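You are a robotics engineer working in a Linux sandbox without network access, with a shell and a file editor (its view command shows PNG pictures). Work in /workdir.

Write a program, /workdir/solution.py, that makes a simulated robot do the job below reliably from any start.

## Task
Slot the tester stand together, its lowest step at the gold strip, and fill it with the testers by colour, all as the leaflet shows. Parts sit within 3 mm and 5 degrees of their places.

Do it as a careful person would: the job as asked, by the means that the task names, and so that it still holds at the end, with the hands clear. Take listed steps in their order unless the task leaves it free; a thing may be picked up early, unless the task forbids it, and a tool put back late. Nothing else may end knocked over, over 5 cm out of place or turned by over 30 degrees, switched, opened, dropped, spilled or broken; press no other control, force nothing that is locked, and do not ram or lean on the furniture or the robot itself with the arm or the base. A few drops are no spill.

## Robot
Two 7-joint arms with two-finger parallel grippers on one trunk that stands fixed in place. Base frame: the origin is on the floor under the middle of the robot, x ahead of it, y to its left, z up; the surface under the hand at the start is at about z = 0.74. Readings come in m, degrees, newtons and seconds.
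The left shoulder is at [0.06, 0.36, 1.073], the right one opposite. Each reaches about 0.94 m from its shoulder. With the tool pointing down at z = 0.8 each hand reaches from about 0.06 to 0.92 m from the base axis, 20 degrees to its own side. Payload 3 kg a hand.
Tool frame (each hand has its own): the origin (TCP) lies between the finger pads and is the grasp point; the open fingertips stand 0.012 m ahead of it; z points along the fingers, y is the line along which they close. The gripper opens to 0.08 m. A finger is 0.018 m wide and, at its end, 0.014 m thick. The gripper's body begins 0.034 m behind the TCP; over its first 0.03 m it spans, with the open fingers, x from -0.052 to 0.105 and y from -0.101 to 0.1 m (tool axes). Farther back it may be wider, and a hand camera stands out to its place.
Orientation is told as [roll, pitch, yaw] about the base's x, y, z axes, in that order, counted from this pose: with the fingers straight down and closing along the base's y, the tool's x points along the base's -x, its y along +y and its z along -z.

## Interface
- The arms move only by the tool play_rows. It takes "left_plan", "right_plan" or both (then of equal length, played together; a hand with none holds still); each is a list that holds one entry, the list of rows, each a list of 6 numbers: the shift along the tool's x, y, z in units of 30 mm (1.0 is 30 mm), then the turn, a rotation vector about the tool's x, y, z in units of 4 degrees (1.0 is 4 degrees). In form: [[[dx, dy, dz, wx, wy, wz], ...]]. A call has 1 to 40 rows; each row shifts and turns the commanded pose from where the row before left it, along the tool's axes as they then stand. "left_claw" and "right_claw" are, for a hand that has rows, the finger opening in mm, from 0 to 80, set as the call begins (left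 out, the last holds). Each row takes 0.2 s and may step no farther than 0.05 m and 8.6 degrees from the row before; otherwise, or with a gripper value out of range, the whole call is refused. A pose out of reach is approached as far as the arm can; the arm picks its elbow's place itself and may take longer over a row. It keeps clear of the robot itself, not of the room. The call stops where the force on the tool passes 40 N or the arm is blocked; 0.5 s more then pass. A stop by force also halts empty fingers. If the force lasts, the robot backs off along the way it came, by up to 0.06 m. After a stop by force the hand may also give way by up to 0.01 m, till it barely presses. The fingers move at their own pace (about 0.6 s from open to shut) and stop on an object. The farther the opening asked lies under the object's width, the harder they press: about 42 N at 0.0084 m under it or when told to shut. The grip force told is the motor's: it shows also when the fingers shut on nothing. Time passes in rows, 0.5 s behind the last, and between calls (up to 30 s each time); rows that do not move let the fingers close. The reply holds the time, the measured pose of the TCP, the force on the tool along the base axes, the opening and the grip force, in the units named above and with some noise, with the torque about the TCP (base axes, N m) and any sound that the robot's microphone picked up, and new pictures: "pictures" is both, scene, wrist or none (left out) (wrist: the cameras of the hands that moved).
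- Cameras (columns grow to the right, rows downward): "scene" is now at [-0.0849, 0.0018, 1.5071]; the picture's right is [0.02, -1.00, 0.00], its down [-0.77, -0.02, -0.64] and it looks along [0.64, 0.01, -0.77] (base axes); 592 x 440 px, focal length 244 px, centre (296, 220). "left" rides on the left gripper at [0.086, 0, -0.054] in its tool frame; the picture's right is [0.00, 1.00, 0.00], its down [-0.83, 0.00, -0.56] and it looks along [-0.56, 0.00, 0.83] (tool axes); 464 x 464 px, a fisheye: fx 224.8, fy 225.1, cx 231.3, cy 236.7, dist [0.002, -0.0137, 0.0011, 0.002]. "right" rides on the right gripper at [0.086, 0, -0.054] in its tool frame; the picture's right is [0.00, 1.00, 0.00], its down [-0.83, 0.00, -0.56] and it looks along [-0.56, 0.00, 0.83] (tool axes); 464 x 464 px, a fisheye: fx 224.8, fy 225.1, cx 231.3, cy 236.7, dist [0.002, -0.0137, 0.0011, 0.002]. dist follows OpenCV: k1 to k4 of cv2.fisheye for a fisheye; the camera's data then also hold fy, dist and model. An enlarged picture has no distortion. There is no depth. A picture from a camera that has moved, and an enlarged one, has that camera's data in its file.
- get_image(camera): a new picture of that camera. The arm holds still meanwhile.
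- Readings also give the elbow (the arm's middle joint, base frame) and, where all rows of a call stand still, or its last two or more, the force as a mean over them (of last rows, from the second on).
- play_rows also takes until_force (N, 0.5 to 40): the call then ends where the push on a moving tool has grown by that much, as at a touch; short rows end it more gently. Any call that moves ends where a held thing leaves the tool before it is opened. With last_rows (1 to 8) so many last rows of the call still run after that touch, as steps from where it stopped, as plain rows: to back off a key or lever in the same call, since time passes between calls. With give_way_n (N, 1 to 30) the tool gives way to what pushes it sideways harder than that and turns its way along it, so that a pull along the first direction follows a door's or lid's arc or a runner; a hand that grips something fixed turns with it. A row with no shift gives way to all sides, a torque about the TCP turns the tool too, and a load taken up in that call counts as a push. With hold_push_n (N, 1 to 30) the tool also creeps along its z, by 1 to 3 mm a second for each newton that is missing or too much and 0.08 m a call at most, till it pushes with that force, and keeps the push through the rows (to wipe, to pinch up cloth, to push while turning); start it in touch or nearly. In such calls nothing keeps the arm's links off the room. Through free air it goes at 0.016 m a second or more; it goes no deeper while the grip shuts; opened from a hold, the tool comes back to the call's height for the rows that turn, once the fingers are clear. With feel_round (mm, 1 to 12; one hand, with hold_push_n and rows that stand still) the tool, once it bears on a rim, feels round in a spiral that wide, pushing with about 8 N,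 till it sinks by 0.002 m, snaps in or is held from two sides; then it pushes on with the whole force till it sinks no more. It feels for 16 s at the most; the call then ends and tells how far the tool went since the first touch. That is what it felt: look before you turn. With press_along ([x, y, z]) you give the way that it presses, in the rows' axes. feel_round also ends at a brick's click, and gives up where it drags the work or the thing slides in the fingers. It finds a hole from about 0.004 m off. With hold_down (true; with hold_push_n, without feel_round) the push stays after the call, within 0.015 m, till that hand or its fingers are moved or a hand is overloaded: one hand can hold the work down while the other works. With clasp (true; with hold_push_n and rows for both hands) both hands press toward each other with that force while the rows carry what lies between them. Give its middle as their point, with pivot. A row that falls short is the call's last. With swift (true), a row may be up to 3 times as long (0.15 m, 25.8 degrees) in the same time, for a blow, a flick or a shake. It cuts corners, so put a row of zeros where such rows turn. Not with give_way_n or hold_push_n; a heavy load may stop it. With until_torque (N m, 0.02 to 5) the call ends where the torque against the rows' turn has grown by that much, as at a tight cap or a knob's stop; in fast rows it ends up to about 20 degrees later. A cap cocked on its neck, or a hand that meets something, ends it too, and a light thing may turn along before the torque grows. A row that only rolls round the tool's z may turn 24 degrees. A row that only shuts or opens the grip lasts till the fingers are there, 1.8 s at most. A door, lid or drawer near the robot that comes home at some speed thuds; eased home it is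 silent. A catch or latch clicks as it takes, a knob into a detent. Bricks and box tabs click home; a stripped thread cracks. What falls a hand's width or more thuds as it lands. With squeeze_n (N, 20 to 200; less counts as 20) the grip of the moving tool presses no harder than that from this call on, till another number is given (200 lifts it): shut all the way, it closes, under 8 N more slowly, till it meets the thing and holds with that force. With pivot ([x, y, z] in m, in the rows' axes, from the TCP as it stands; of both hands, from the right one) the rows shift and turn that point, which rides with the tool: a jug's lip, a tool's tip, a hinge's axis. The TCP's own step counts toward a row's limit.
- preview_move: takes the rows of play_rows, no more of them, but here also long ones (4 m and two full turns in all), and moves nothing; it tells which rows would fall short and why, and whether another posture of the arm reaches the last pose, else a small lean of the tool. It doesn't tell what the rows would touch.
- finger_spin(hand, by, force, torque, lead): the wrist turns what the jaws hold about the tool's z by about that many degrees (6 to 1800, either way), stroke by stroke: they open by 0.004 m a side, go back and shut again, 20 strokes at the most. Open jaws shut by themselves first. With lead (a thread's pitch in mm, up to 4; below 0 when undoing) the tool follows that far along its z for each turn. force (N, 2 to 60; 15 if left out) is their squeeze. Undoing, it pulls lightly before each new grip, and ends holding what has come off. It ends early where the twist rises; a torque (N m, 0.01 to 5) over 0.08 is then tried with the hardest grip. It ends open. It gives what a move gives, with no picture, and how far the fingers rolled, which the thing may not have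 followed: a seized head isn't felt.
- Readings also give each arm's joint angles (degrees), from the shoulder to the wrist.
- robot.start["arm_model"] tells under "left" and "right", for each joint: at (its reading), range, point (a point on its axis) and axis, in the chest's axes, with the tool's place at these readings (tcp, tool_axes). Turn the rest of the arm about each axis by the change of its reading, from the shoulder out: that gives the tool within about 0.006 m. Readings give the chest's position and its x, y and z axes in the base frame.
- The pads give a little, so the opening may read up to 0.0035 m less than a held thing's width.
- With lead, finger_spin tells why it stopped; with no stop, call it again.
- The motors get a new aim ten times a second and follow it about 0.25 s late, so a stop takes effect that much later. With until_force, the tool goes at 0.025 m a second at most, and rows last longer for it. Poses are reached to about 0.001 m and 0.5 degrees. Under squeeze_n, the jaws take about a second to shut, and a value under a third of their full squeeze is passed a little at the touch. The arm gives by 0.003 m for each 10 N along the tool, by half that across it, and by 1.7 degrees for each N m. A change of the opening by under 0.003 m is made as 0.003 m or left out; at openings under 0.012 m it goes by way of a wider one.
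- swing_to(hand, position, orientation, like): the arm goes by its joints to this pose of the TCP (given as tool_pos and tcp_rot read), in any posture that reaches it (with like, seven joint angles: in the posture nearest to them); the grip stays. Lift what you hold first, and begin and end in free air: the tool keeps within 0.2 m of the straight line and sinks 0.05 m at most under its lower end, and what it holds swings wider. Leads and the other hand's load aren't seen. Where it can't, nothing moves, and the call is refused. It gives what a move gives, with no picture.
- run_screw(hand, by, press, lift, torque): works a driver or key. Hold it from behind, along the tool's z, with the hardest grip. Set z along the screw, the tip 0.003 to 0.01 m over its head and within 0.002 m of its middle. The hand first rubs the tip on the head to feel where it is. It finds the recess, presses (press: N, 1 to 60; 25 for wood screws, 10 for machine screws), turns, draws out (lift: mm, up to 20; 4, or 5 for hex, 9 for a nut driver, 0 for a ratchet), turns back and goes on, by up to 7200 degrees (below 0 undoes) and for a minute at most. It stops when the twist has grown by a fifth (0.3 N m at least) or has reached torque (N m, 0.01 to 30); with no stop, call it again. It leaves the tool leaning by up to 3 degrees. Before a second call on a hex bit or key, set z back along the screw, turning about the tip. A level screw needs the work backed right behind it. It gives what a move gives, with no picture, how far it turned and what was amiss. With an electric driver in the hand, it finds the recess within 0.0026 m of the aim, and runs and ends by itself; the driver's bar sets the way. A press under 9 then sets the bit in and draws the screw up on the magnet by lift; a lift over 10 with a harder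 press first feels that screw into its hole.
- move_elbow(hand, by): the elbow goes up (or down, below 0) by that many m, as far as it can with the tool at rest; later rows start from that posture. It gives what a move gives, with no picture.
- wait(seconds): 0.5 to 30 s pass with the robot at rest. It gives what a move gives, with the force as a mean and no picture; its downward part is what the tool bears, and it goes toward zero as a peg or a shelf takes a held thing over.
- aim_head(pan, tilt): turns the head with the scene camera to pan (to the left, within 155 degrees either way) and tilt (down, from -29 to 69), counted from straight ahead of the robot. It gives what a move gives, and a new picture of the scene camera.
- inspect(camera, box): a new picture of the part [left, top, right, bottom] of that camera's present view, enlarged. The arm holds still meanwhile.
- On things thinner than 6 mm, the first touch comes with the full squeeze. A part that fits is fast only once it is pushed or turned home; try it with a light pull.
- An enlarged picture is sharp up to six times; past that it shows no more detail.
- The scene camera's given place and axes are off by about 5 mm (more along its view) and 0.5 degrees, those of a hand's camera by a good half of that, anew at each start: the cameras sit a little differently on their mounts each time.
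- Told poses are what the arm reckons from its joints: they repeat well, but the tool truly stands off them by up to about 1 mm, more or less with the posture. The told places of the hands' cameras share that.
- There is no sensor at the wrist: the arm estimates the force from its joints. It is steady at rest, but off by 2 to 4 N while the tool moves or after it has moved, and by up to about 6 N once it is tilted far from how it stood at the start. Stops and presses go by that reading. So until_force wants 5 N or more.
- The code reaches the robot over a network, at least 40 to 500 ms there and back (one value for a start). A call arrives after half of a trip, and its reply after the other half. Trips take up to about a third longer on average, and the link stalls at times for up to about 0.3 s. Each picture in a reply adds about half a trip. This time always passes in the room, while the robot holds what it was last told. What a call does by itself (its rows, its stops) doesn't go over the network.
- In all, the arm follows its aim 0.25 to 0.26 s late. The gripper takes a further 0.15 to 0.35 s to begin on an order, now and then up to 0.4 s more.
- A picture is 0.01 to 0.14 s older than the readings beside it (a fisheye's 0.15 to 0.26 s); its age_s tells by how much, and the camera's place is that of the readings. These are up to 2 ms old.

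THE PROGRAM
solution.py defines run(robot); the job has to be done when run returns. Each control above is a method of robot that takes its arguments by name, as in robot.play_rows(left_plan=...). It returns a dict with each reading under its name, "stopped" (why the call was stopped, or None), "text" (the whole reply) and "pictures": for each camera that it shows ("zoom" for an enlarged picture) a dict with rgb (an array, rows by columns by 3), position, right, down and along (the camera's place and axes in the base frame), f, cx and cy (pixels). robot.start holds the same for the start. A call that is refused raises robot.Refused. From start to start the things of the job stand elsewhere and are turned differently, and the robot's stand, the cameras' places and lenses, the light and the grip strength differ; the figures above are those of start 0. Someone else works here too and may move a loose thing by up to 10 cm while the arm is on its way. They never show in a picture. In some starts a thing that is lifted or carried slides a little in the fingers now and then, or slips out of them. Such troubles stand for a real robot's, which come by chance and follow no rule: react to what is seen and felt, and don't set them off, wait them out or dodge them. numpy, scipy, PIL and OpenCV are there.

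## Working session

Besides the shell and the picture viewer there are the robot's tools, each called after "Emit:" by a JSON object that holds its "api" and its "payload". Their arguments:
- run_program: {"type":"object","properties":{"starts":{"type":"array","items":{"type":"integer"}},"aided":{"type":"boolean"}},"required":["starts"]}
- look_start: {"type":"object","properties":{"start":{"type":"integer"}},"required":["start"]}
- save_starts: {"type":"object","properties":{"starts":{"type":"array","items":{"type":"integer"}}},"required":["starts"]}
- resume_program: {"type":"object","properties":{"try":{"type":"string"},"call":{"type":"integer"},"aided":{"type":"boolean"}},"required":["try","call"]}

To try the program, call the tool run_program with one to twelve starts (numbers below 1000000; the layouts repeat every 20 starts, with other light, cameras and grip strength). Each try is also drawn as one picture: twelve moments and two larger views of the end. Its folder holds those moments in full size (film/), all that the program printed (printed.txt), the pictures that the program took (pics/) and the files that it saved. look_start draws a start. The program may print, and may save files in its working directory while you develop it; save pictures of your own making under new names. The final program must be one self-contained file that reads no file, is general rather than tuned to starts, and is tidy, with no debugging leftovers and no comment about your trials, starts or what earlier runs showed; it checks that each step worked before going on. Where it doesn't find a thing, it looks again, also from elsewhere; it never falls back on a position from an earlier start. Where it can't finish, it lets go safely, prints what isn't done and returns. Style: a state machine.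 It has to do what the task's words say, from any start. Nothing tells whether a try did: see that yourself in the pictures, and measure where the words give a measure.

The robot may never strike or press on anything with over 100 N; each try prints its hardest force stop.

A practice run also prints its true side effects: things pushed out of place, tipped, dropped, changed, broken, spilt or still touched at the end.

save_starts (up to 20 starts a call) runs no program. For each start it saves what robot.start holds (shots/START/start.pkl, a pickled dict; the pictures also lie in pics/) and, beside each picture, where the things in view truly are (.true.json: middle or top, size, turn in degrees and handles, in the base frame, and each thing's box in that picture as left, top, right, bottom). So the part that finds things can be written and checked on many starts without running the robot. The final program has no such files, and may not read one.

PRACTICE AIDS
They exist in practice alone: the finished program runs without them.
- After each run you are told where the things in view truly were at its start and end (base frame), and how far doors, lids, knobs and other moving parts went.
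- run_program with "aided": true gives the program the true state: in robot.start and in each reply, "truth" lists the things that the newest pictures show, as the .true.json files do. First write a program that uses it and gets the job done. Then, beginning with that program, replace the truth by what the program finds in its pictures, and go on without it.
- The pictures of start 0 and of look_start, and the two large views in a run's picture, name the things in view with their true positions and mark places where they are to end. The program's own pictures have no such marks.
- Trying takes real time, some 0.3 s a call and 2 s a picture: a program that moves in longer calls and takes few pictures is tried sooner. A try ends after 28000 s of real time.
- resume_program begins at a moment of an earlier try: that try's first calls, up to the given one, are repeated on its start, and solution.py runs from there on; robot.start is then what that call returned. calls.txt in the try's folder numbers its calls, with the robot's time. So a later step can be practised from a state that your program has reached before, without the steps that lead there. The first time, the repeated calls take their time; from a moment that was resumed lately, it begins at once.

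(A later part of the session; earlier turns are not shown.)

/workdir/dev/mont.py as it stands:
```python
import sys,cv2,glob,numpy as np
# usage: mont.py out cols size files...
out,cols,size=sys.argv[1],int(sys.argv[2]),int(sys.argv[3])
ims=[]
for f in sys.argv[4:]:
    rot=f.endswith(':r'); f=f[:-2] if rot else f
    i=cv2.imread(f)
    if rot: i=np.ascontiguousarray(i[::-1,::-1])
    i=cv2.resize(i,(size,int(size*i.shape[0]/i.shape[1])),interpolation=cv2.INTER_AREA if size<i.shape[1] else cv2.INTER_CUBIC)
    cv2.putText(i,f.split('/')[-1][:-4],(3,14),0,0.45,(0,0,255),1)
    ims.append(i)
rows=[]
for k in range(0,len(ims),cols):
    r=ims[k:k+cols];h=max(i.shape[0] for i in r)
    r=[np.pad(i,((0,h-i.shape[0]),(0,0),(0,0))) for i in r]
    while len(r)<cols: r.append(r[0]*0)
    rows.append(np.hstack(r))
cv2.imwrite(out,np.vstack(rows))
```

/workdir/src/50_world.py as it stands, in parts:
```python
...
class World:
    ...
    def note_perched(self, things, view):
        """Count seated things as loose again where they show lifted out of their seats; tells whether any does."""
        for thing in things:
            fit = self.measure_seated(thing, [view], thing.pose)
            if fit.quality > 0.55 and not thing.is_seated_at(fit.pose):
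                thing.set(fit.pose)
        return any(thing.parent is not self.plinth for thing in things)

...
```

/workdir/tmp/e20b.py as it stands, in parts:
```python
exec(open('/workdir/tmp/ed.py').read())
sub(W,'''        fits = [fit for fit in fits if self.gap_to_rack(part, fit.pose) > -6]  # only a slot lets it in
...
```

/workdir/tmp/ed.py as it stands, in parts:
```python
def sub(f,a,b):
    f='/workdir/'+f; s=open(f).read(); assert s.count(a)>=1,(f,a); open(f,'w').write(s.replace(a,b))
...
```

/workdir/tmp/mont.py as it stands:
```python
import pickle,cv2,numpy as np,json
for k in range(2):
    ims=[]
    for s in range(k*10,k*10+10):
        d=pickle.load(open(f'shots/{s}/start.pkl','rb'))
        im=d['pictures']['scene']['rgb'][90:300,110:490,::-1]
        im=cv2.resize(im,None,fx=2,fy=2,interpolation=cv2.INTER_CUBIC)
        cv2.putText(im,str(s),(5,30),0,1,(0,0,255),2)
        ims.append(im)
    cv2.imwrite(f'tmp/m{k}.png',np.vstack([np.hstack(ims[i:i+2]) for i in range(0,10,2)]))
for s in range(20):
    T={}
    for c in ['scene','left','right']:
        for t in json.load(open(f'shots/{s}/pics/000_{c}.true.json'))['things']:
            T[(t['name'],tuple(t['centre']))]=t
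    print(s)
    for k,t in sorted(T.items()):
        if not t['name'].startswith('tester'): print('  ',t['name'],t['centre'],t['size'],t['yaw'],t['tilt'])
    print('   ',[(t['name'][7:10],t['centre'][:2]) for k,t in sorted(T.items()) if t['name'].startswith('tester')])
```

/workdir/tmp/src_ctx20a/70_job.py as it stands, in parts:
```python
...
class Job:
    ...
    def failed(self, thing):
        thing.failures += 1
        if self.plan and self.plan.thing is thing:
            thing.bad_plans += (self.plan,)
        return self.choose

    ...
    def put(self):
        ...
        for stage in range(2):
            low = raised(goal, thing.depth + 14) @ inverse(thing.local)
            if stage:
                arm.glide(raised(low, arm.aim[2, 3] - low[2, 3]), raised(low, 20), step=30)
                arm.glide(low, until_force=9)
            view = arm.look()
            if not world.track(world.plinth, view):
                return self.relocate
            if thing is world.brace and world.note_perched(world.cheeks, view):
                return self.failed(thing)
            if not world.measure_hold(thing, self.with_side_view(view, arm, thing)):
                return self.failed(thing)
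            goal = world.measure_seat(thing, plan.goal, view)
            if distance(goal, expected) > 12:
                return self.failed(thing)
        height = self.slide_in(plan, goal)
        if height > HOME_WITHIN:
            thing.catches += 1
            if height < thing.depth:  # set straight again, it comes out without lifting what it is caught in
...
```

View /workdir/tmp/m.png

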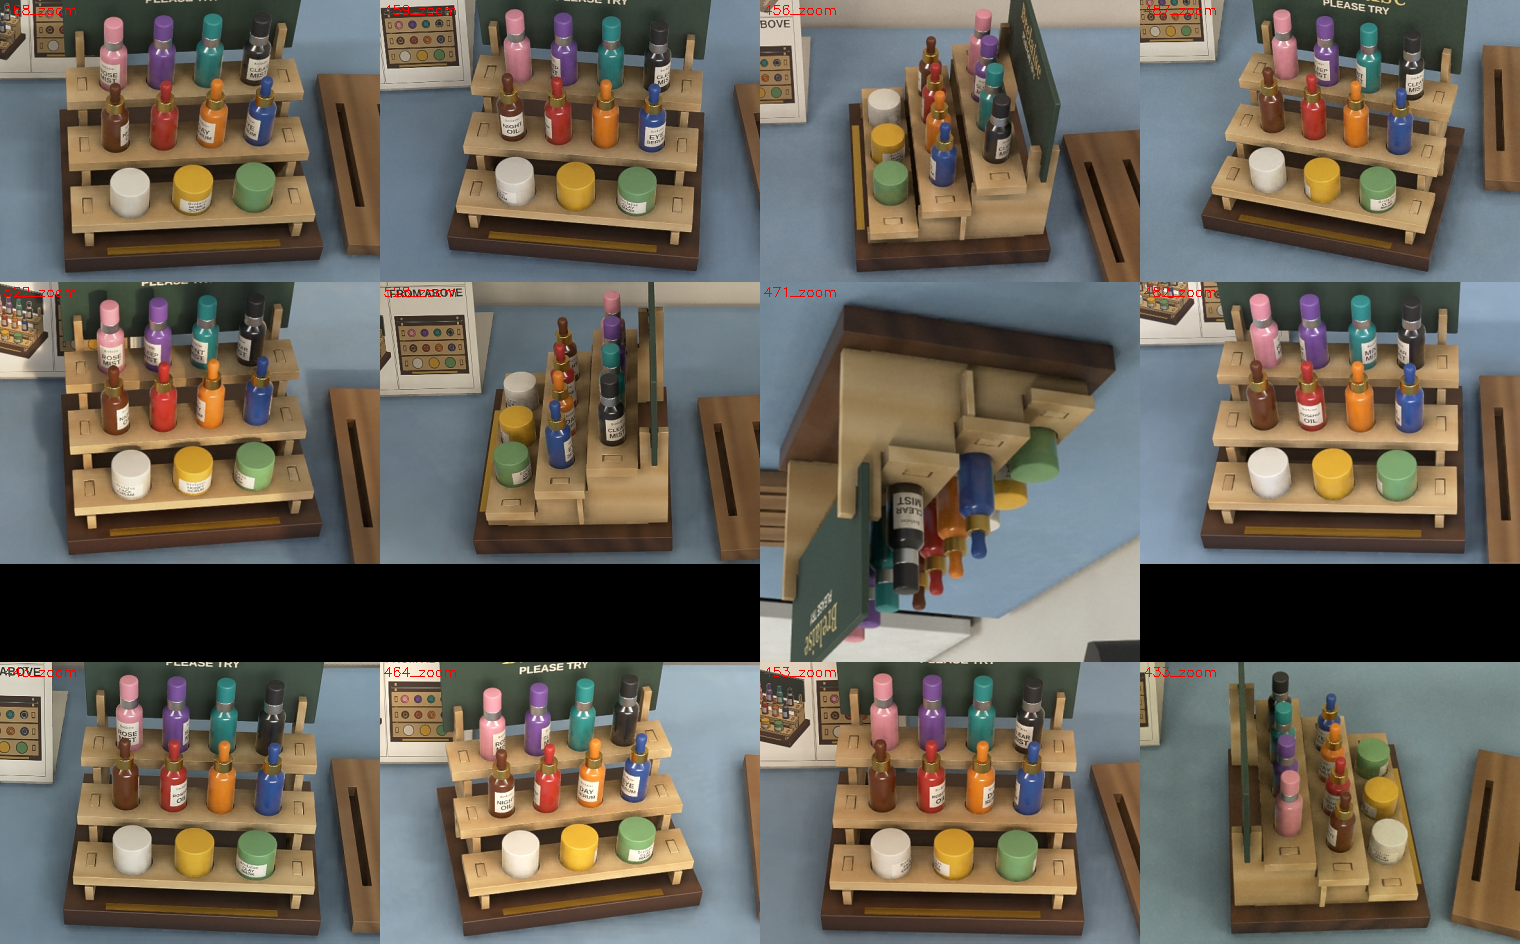

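```bash
cd /workdir; cat > tmp/e20c.py <<'EOF'
exec(open('/workdir/tmp/ed.py').read())
sub(J,'''            if thing is world.brace and world.note_perched(world.cheeks, view):
                return self.failed(thing)
''','''            if thing is world.brace and thing.catches and world.note_perched(world.cheeks, view):
                return self.failed(thing)  # drawn out again, the brace has lifted a cheek
''')
EOF
python3 tmp/e20c.py; cat src/20_vision.py
```

```text
# ---------------------------------------------------------------------------------------------------
# Pictures
# ---------------------------------------------------------------------------------------------------

TABLE_RGB = np.array([116, 140, 165], np.float32) / 255
# Hue, saturation and brightness of each material, once a picture is balanced on the table's blue.
COLOURS = {
    "table": (210, 0.30, 0.60), "shade": (212, 0.30, 0.38), "wood": (39, 0.40, 0.68), "walnut": (23, 0.37, 0.32),
    "rack": (31, 0.48, 0.42), "sign": (110, 0.18, 0.20), "white": (60, 0.04, 0.80), "grey": (60, 0.04, 0.50),
    "yellow": (45, 0.69, 0.72), "green": (112, 0.32, 0.58), "pink": (340, 0.29, 0.72), "purple": (264, 0.44, 0.52),
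    "teal": (178, 0.55, 0.52), "black": (220, 0.06, 0.21), "brown": (17, 0.52, 0.33), "red": (2, 0.63, 0.50),
    "orange": (28, 0.70, 0.62), "blue": (228, 0.55, 0.48),
}


def sample(image, pixels):
    """The image's values at an array of pixels with three axes; 0 outside."""
    pixels = np.clip(pixels, -1e4, 1e4).astype(np.float32)
    return cv2.remap(image, pixels[..., 0], pixels[..., 1], cv2.INTER_LINEAR)


class View:
    """A picture, with the pose of its camera and the solids of the hand that carries it."""

    def __init__(self, picture, correction=np.eye(4), hand=()):
        self.rgb = np.asarray(picture["rgb"], np.float32) / 255
        axes = np.array([picture["right"], picture["down"], picture["along"]], float).T
        self.told = frame(np.array(picture["position"]) * 1000, Rotation.from_matrix(axes).as_matrix())
        self.pose = self.told @ correction
        self.focal = np.array([picture["f"], picture.get("fy", picture["f"])], float)
        self.centre = np.array([picture["cx"], picture["cy"]], float)
        self.distortion = picture["dist"] if picture.get("model") == "fisheye" else None
        self.size = np.array(self.rgb.shape[1::-1])
        self.hand = list(hand)

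    @property
    def eye(self):
        return self.pose[:3, 3]

    def project(self, points):
        """Pixels of points that are given in the camera's axes."""
        if self.distortion is None:
            return self.centre + self.focal * points[..., :2] / np.maximum(points[..., 2:], 1e-3)
        radius = np.maximum(np.hypot(points[..., 0], points[..., 1]), 1e-9)
        angle = np.minimum(np.arctan2(radius, points[..., 2]), 1.5)
        bent = angle * (1 + sum(k * angle ** (2 * i + 2) for i, k in enumerate(self.distortion)))
        return self.centre + self.focal * points[..., :2] * (bent / radius)[..., None]

    def pixels(self, points):
        return self.project(apply(inverse(self.pose), points))

    def contains(self, pixels, margin=3):
        inside = ((pixels > margin) & (pixels < self.size - 1 - margin)).all(-1)
        if self.distortion is not None:
            inside &= np.linalg.norm(pixels - self.centre, axis=-1) < self.size[0] / 2 + 14 - margin
        return inside

    def shows(self, points, blockers):
        """Which of the points are in sight."""
        seen = sample(self.free, self.pixels(points)[None])[0] > 0.99
        for solid in blockers:
            seen &= ~solid.hides(self.eye, points + unit(self.eye - points), grow=-0.2)
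        return seen

    def covered(self, solids):
        """1 where the solids are in the picture, else 0; drawn in strips, since a fisheye bends their edges."""
        mask = np.zeros(self.size[::-1], np.float32)
        for solid in solids:
            pixels = np.clip(self.pixels(solid.skin(8)), -1e4, 1e4).round().astype(np.int32)
            pixels = pixels[np.argsort(pixels[:, 0])]
            for first in range(0, len(pixels), 100):
                cv2.fillConvexPoly(mask, cv2.convexHull(pixels[first:first + 170]), 1)
        return mask

    def share(self, materials):
        return sum(self.materials[name] for name in materials) * self.free

    @cached_property
    def free(self):
        """1 where the picture shows the room, 0 where it shows the hand or nothing."""
        mask = self.contains(grid(*map(np.arange, self.size)), 0).reshape(self.size).T * (1 - self.covered(self.hand))
        return cv2.erode(mask, np.ones((7, 7), np.uint8))

    @cached_property
    def gradient(self):
        """The change of each colour along x and y, as a share of the brightness round about."""
        smooth, level = (cv2.GaussianBlur(self.rgb, (0, 0), blur) for blur in (0.8, 6))
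        return [cv2.Sobel(smooth, cv2.CV_32F, dx, 1 - dx, scale=1 / 8) / (level + 0.12) for dx in (1, 0)]

    @cached_property
    def balanced(self):
        """The picture scaled so that the table has its own blue."""
        pixels = self.pixels(grid(np.arange(300, 800, 8), np.arange(-550, 550, 8), [TABLE_Z]))[None]
        seen = sample(self.rgb, pixels)[sample(self.free, pixels) > 0.99]
        blueness = (seen[:, 2] - seen[:, 0]) / (seen.sum(1) + 0.1)
        if len(seen) < 30:
            return self.rgb
        table = seen[blueness > np.percentile(blueness, 90) - 0.045]
        return cv2.GaussianBlur(self.rgb, (0, 0), 0.6) * TABLE_RGB / np.median(table, 0)

    @cached_property
    def materials(self):
        """For each material, how likely each pixel shows it."""
        hue, saturation, brightness = cv2.split(cv2.cvtColor(self.balanced.astype(np.float32), cv2.COLOR_RGB2HSV))
        hue, brightness = np.radians(hue), np.log(brightness + 0.04)
        likely = {}
        for name, (h, s, v) in COLOURS.items():
            off_hue = 2 * saturation * s * (1 - np.cos(hue - np.float32(np.radians(h)))) / 0.055 ** 2
            off_saturation = ((saturation - s) / (0.05 + 0.1 * s)) ** 2
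            off_brightness = ((brightness - np.float32(np.log(v + 0.04))) / 0.24) ** 2
            likely[name] = (1 + (off_hue + off_saturation + off_brightness) / 8) ** -5
        total = sum(likely.values()) + 0.002
        return {name: (value / total).astype(np.float32) for name, value in likely.items()}


# ---------------------------------------------------------------------------------------------------
# Measuring things, by their edges
# ---------------------------------------------------------------------------------------------------

@dataclass
class Fit:
    pose: np.ndarray
    quality: float  # the share of the expected edges that the pictures show
    count: int      # how many edge samples were expected
    shown: float = 1.0  # their share of those that would show if nothing hid them

    def beats(self, other):
        """Whether this fit is clearly the better one."""
        return self.quality > other.quality + 0.1 and self.quality * self.count > 1.15 * other.quality * other.count


def edge_profiles(view, pixels, normals, reach):
    """The strength (0 to 1) of edges found across each expected edge, and their exact offsets."""
    offsets = np.arange(-reach - 1, reach + 2)
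    line = pixels[:, None] + offsets[:, None] * normals[:, None]
    tangents = normals[:, ::-1] * (1, -1)
    gx, gy = (sum(sample(part, line + along * tangents[:, None]) for along in (-1.5, 0, 1.5)) / 3
              for part in view.gradient)
    across, along = (np.linalg.norm(gx * way[:, :1, None] + gy * way[:, 1:, None], axis=-1)
                     for way in (normals, tangents))
    before, here, after = across[:, :-2], across[:, 1:-1], across[:, 2:]
    clean = np.maximum(here - 1.5 * along[:, 1:-1], 0) ** 2
    strength = clean / (clean + 0.025 ** 2) * (here > before) * (here >= after) * view.contains(line[:, 1:-1])
    return strength, offsets[1:-1] + 0.5 * (after - before) / np.maximum(2 * here - before - after, 1e-9)


def gather_edges(shape, views, placing, guess, spread, blockers):
    """For the shape's edges in sight: how they move with each unknown, and the edges found near them."""
    found = []
    for view in views:
        to_camera = placing(guess, view)
        points, tangents = shape.edges(inverse(to_camera)[:3, 3])
        pixels = view.project(apply(to_camera, points))
        ways = view.project(apply(to_camera, points + 0.1 * tangents)) - pixels
        lengths = np.linalg.norm(ways, axis=1) * np.linalg.norm(apply(to_camera, points), axis=1)
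        seen = view.contains(pixels) & (lengths > 0.02 * view.focal[0])  # an edge seen end-on tells nothing
        in_room = apply(view.pose @ to_camera, points)
        for solid in list(blockers) + view.hand:
            seen &= ~solid.hides(view.eye, in_room + 1.0 * unit(view.eye - in_room), grow=-0.2)
        if seen.any():
            points, pixels, normals = points[seen], pixels[seen], unit(ways[seen, ::-1] * (1, -1))
            nudged = [view.project(apply(placing(guess + 0.01 * step, view), points)) for step in np.eye(len(guess))]
            slopes = [((there - pixels) * normals).sum(1) * 100 for there in nudged]
            found.append((view, pixels, normals, np.array(slopes).T))
    if not found:
        return None
    slopes = np.concatenate([item[3] for item in found])
    reach = int(np.clip(2.2 * np.percentile(np.linalg.norm(slopes * spread, axis=1), 85), 5, 60))
    profiles = [edge_profiles(view, pixels, normals, reach) for view, pixels, normals, _ in found]
    return slopes, np.concatenate([p[0] for p in profiles]), np.concatenate([p[1] for p in profiles])


def best_jump(slopes, strength, spread, guess, prior):
    """The change of the unknowns that lays most expected edges on found ones, by narrowing random trials."""
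    random = np.random.default_rng(0)
    chosen = random.permutation(len(slopes))[:450]
    slopes, strength, reach = slopes[chosen], strength[chosen].astype(np.float32), strength.shape[1] // 2
    width = max(1.0, 0.2 * np.median(np.linalg.norm(slopes * spread, axis=1)))
    seeds, scatter = np.zeros((1, len(spread))), spread
    for _ in range(5):
        trials = seeds[random.integers(len(seeds), size=2500)] + random.normal(size=(2500, len(spread))) * scatter
        trials = np.concatenate([seeds, trials])
        padded = np.pad(strength, ((0, 0), (int(3 * width) + 2,) * 2))
        near = np.max([np.roll(padded, k, 1) * np.exp(-0.5 * (k / width) ** 2)
                       for k in range(-int(2.5 * width), int(2.5 * width) + 1)], 0)
        columns = np.clip((trials @ slopes.T + reach + int(3 * width) + 2.5).astype(int), 0, near.shape[1] - 1)
        scores = near[np.arange(len(slopes)), columns].mean(1) - 0.002 * (((guess + trials) / prior) ** 2).sum(1)
        seeds = trials[np.argsort(-scores)[:25]]
        scatter, width = scatter * 0.45, max(0.9, width * 0.7)
    return seeds[0]


def fit_edges(shape, views, placing, prior, blockers=(), jumps=2):
    """Fit unknowns, expected near 0 within prior, where placing(unknowns, view) puts the shape in a camera."""
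    prior = np.maximum(np.array(prior, float), 1e-4)
    guess = np.zeros(len(prior))
    for share in [1, 0.4, 0.4][:jumps] + [0, 0]:
        edges = gather_edges(shape, views, placing, guess, prior * share, blockers)
        if edges is None or len(edges[0]) < 12:
            return guess, 0.0, 0
        slopes, strength, offsets = edges
        change = best_jump(slopes, strength, prior * share, guess, prior) if share else np.zeros(len(prior))
        for width in (1.5, 1.0, 0.8, 0.7, 0.7):
            misses = offsets - (slopes @ change)[:, None]
            match = strength * np.exp(-0.5 * (misses / width) ** 2)
            weights, misses = match.max(1), misses[np.arange(len(match)), match.argmax(1)]
            weighted = slopes.T * weights * min(1, 400 / len(weights))  # samples along an edge err alike
            change += np.linalg.solve(weighted @ slopes + np.diag(prior ** -2.0),
                                      weighted @ misses - (guess + change) / prior ** 2)
        guess, matched = guess + change, (np.abs(misses) < 1.0) & (weights > 0.15)
    telling = slopes[:, :2] ** 2 + 1e-9  # a shape that is off along one way still matches the edges that run that way
    return guess, float(min(matched.mean(), 0.2 + (matched @ telling / telling.sum(0)).min())), len(matched)


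def fit_pose(shape, views, pose, prior, blockers=(), pivot=np.eye(4), jumps=2):
    """Measure a thing expected at pose; prior tells how far it may be off along and about the pivot's axes."""
    def placed(change):
        return pose @ pivot @ nudge(change) @ inverse(pivot)

    change, quality, count = fit_edges(shape, views, lambda change, view: inverse(view.pose) @ placed(change),
                                       prior, blockers, jumps)
    unhidden = max(len(shape.edges(apply(inverse(placed(change)), view.eye))[0]) for view in views)
    return Fit(placed(change), quality, count, count / max(unhidden, 1))


def fit_plinth(shot, plinth, blockers):
    """Where the plinth seems to be, in views from a camera that is not yet set right."""
    fits = []
    for offset in ((0, 0), *circle(22, 6)):
        fits.append(fit_pose(PLINTH, shot, shift(*offset) @ plinth, (10, 10, 10, 0.5, 0.5, 1.5), blockers, jumps=3))
        if fits[-1].quality > 0.85:
            break
    return max(fits, key=lambda fit: fit.quality)


def fit_camera(shots, plinth, camera_prior, play, blockers):
    """Correct a camera by its shots of the plinth, each a list of views from one place; the plinth may be off by play.

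    Sets the views right, and gives the camera's correction and the plinth's fit.
    """
    def placing(change, view):
        return inverse(view.told @ nudge(change[:6])) @ plinth @ nudge(change[6:])

    def misses(change):
        return np.r_[np.ravel([apply(placing(change, shot[0]), corners) - there for shot, there in zip(shots, seen)]),
                     change / prior]

    prior = np.array([*camera_prior, play, play, 0.5, 1e-3, 1e-3, play / 4])
    corners, views = slab(-135, 135, -112, 112, 0, 200), sum(shots, [])
    seen = [apply(inverse(shot[0].pose) @ fit_plinth(shot, plinth, blockers).pose, corners) for shot in shots]
    rough = least_squares(misses, np.zeros(12), x_scale=prior).x
    fine, quality, count = fit_edges(PLINTH, views, lambda change, view: placing(rough + change, view),
                                     prior, blockers, jumps=0)
    change = rough + fine
    for view in views:
        view.pose = view.told @ nudge(change[:6])
    return nudge(change[:6]), Fit(plinth @ nudge(change[6:] * (1, 1, 0, 0, 0, 1)), quality, count)
```

```bash
cd /workdir && cat dev/build.sh && dev/build.sh && wc -l solution.py && awk 'length>120' solution.py | head && python3 -c "import ast;ast.parse(open('solution.py').read())" && grep -n -i -E "truth|debug|open\(|pickle|imwrite|start [0-9]|trial" solution.py | head -20; ls runs | tail -3
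```

```text
#!/bin/bash
# usage: build.sh [extra dev files...]
cd /workdir; cat src/*.py "$@" > solution.py; python3 -c "import ast;ast.parse(open('solution.py').read())" && wc -l solution.py
2250 solution.py
2250 solution.py
525:    """The change of the unknowns that lays most expected edges on found ones, by narrowing random trials."""
532:        trials = seeds[random.integers(len(seeds), size=2500)] + random.normal(size=(2500, len(spread))) * scatter
533:        trials = np.concatenate([seeds, trials])
537:        columns = np.clip((trials @ slopes.T + reach + int(3 * width) + 2.5).astype(int), 0, near.shape[1] - 1)
538:        scores = near[np.arange(len(slopes)), columns].mean(1) - 0.002 * (((guess + trials) / prior) ** 2).sum(1)
539:        seeds = trials[np.argsort(-scores)[:25]]
716:        """The best of many random trials, improved step by step, each also turned over; no two are alike."""
729:                trials = np.array([middles] + [middles @ nudges(change) for change in changes])
730:                middles = trials[np.argmax([self.scores(trial, marks) for trial in trials], 0), range(len(middles))]
067_start433
067_start434
067_start435
```

```bash
cd /workdir; cat dev/ends.sh
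```

```text
#!/bin/bash
# ends.sh NNN: montage of the review views (head; or left hand's view where the stand faces away) -> tmp/m.png
cd /workdir; files=""
for d in runs/$1_*; do s=${d##*start}; k=3; case $((s%20)) in 3|10) k=2;; esac
files="$files $(ls $d/pics/*zoom.png | tail -$k | head -1)"; done
python3 dev/mont.py tmp/m.png 4 380 $files
```

```bash
cd /workdir && cp solution.py tmp/solution_plain_ctx21a.py && md5sum solution.py
```

```text
5b44794996249bd783b37d506521ada6  solution.py
```

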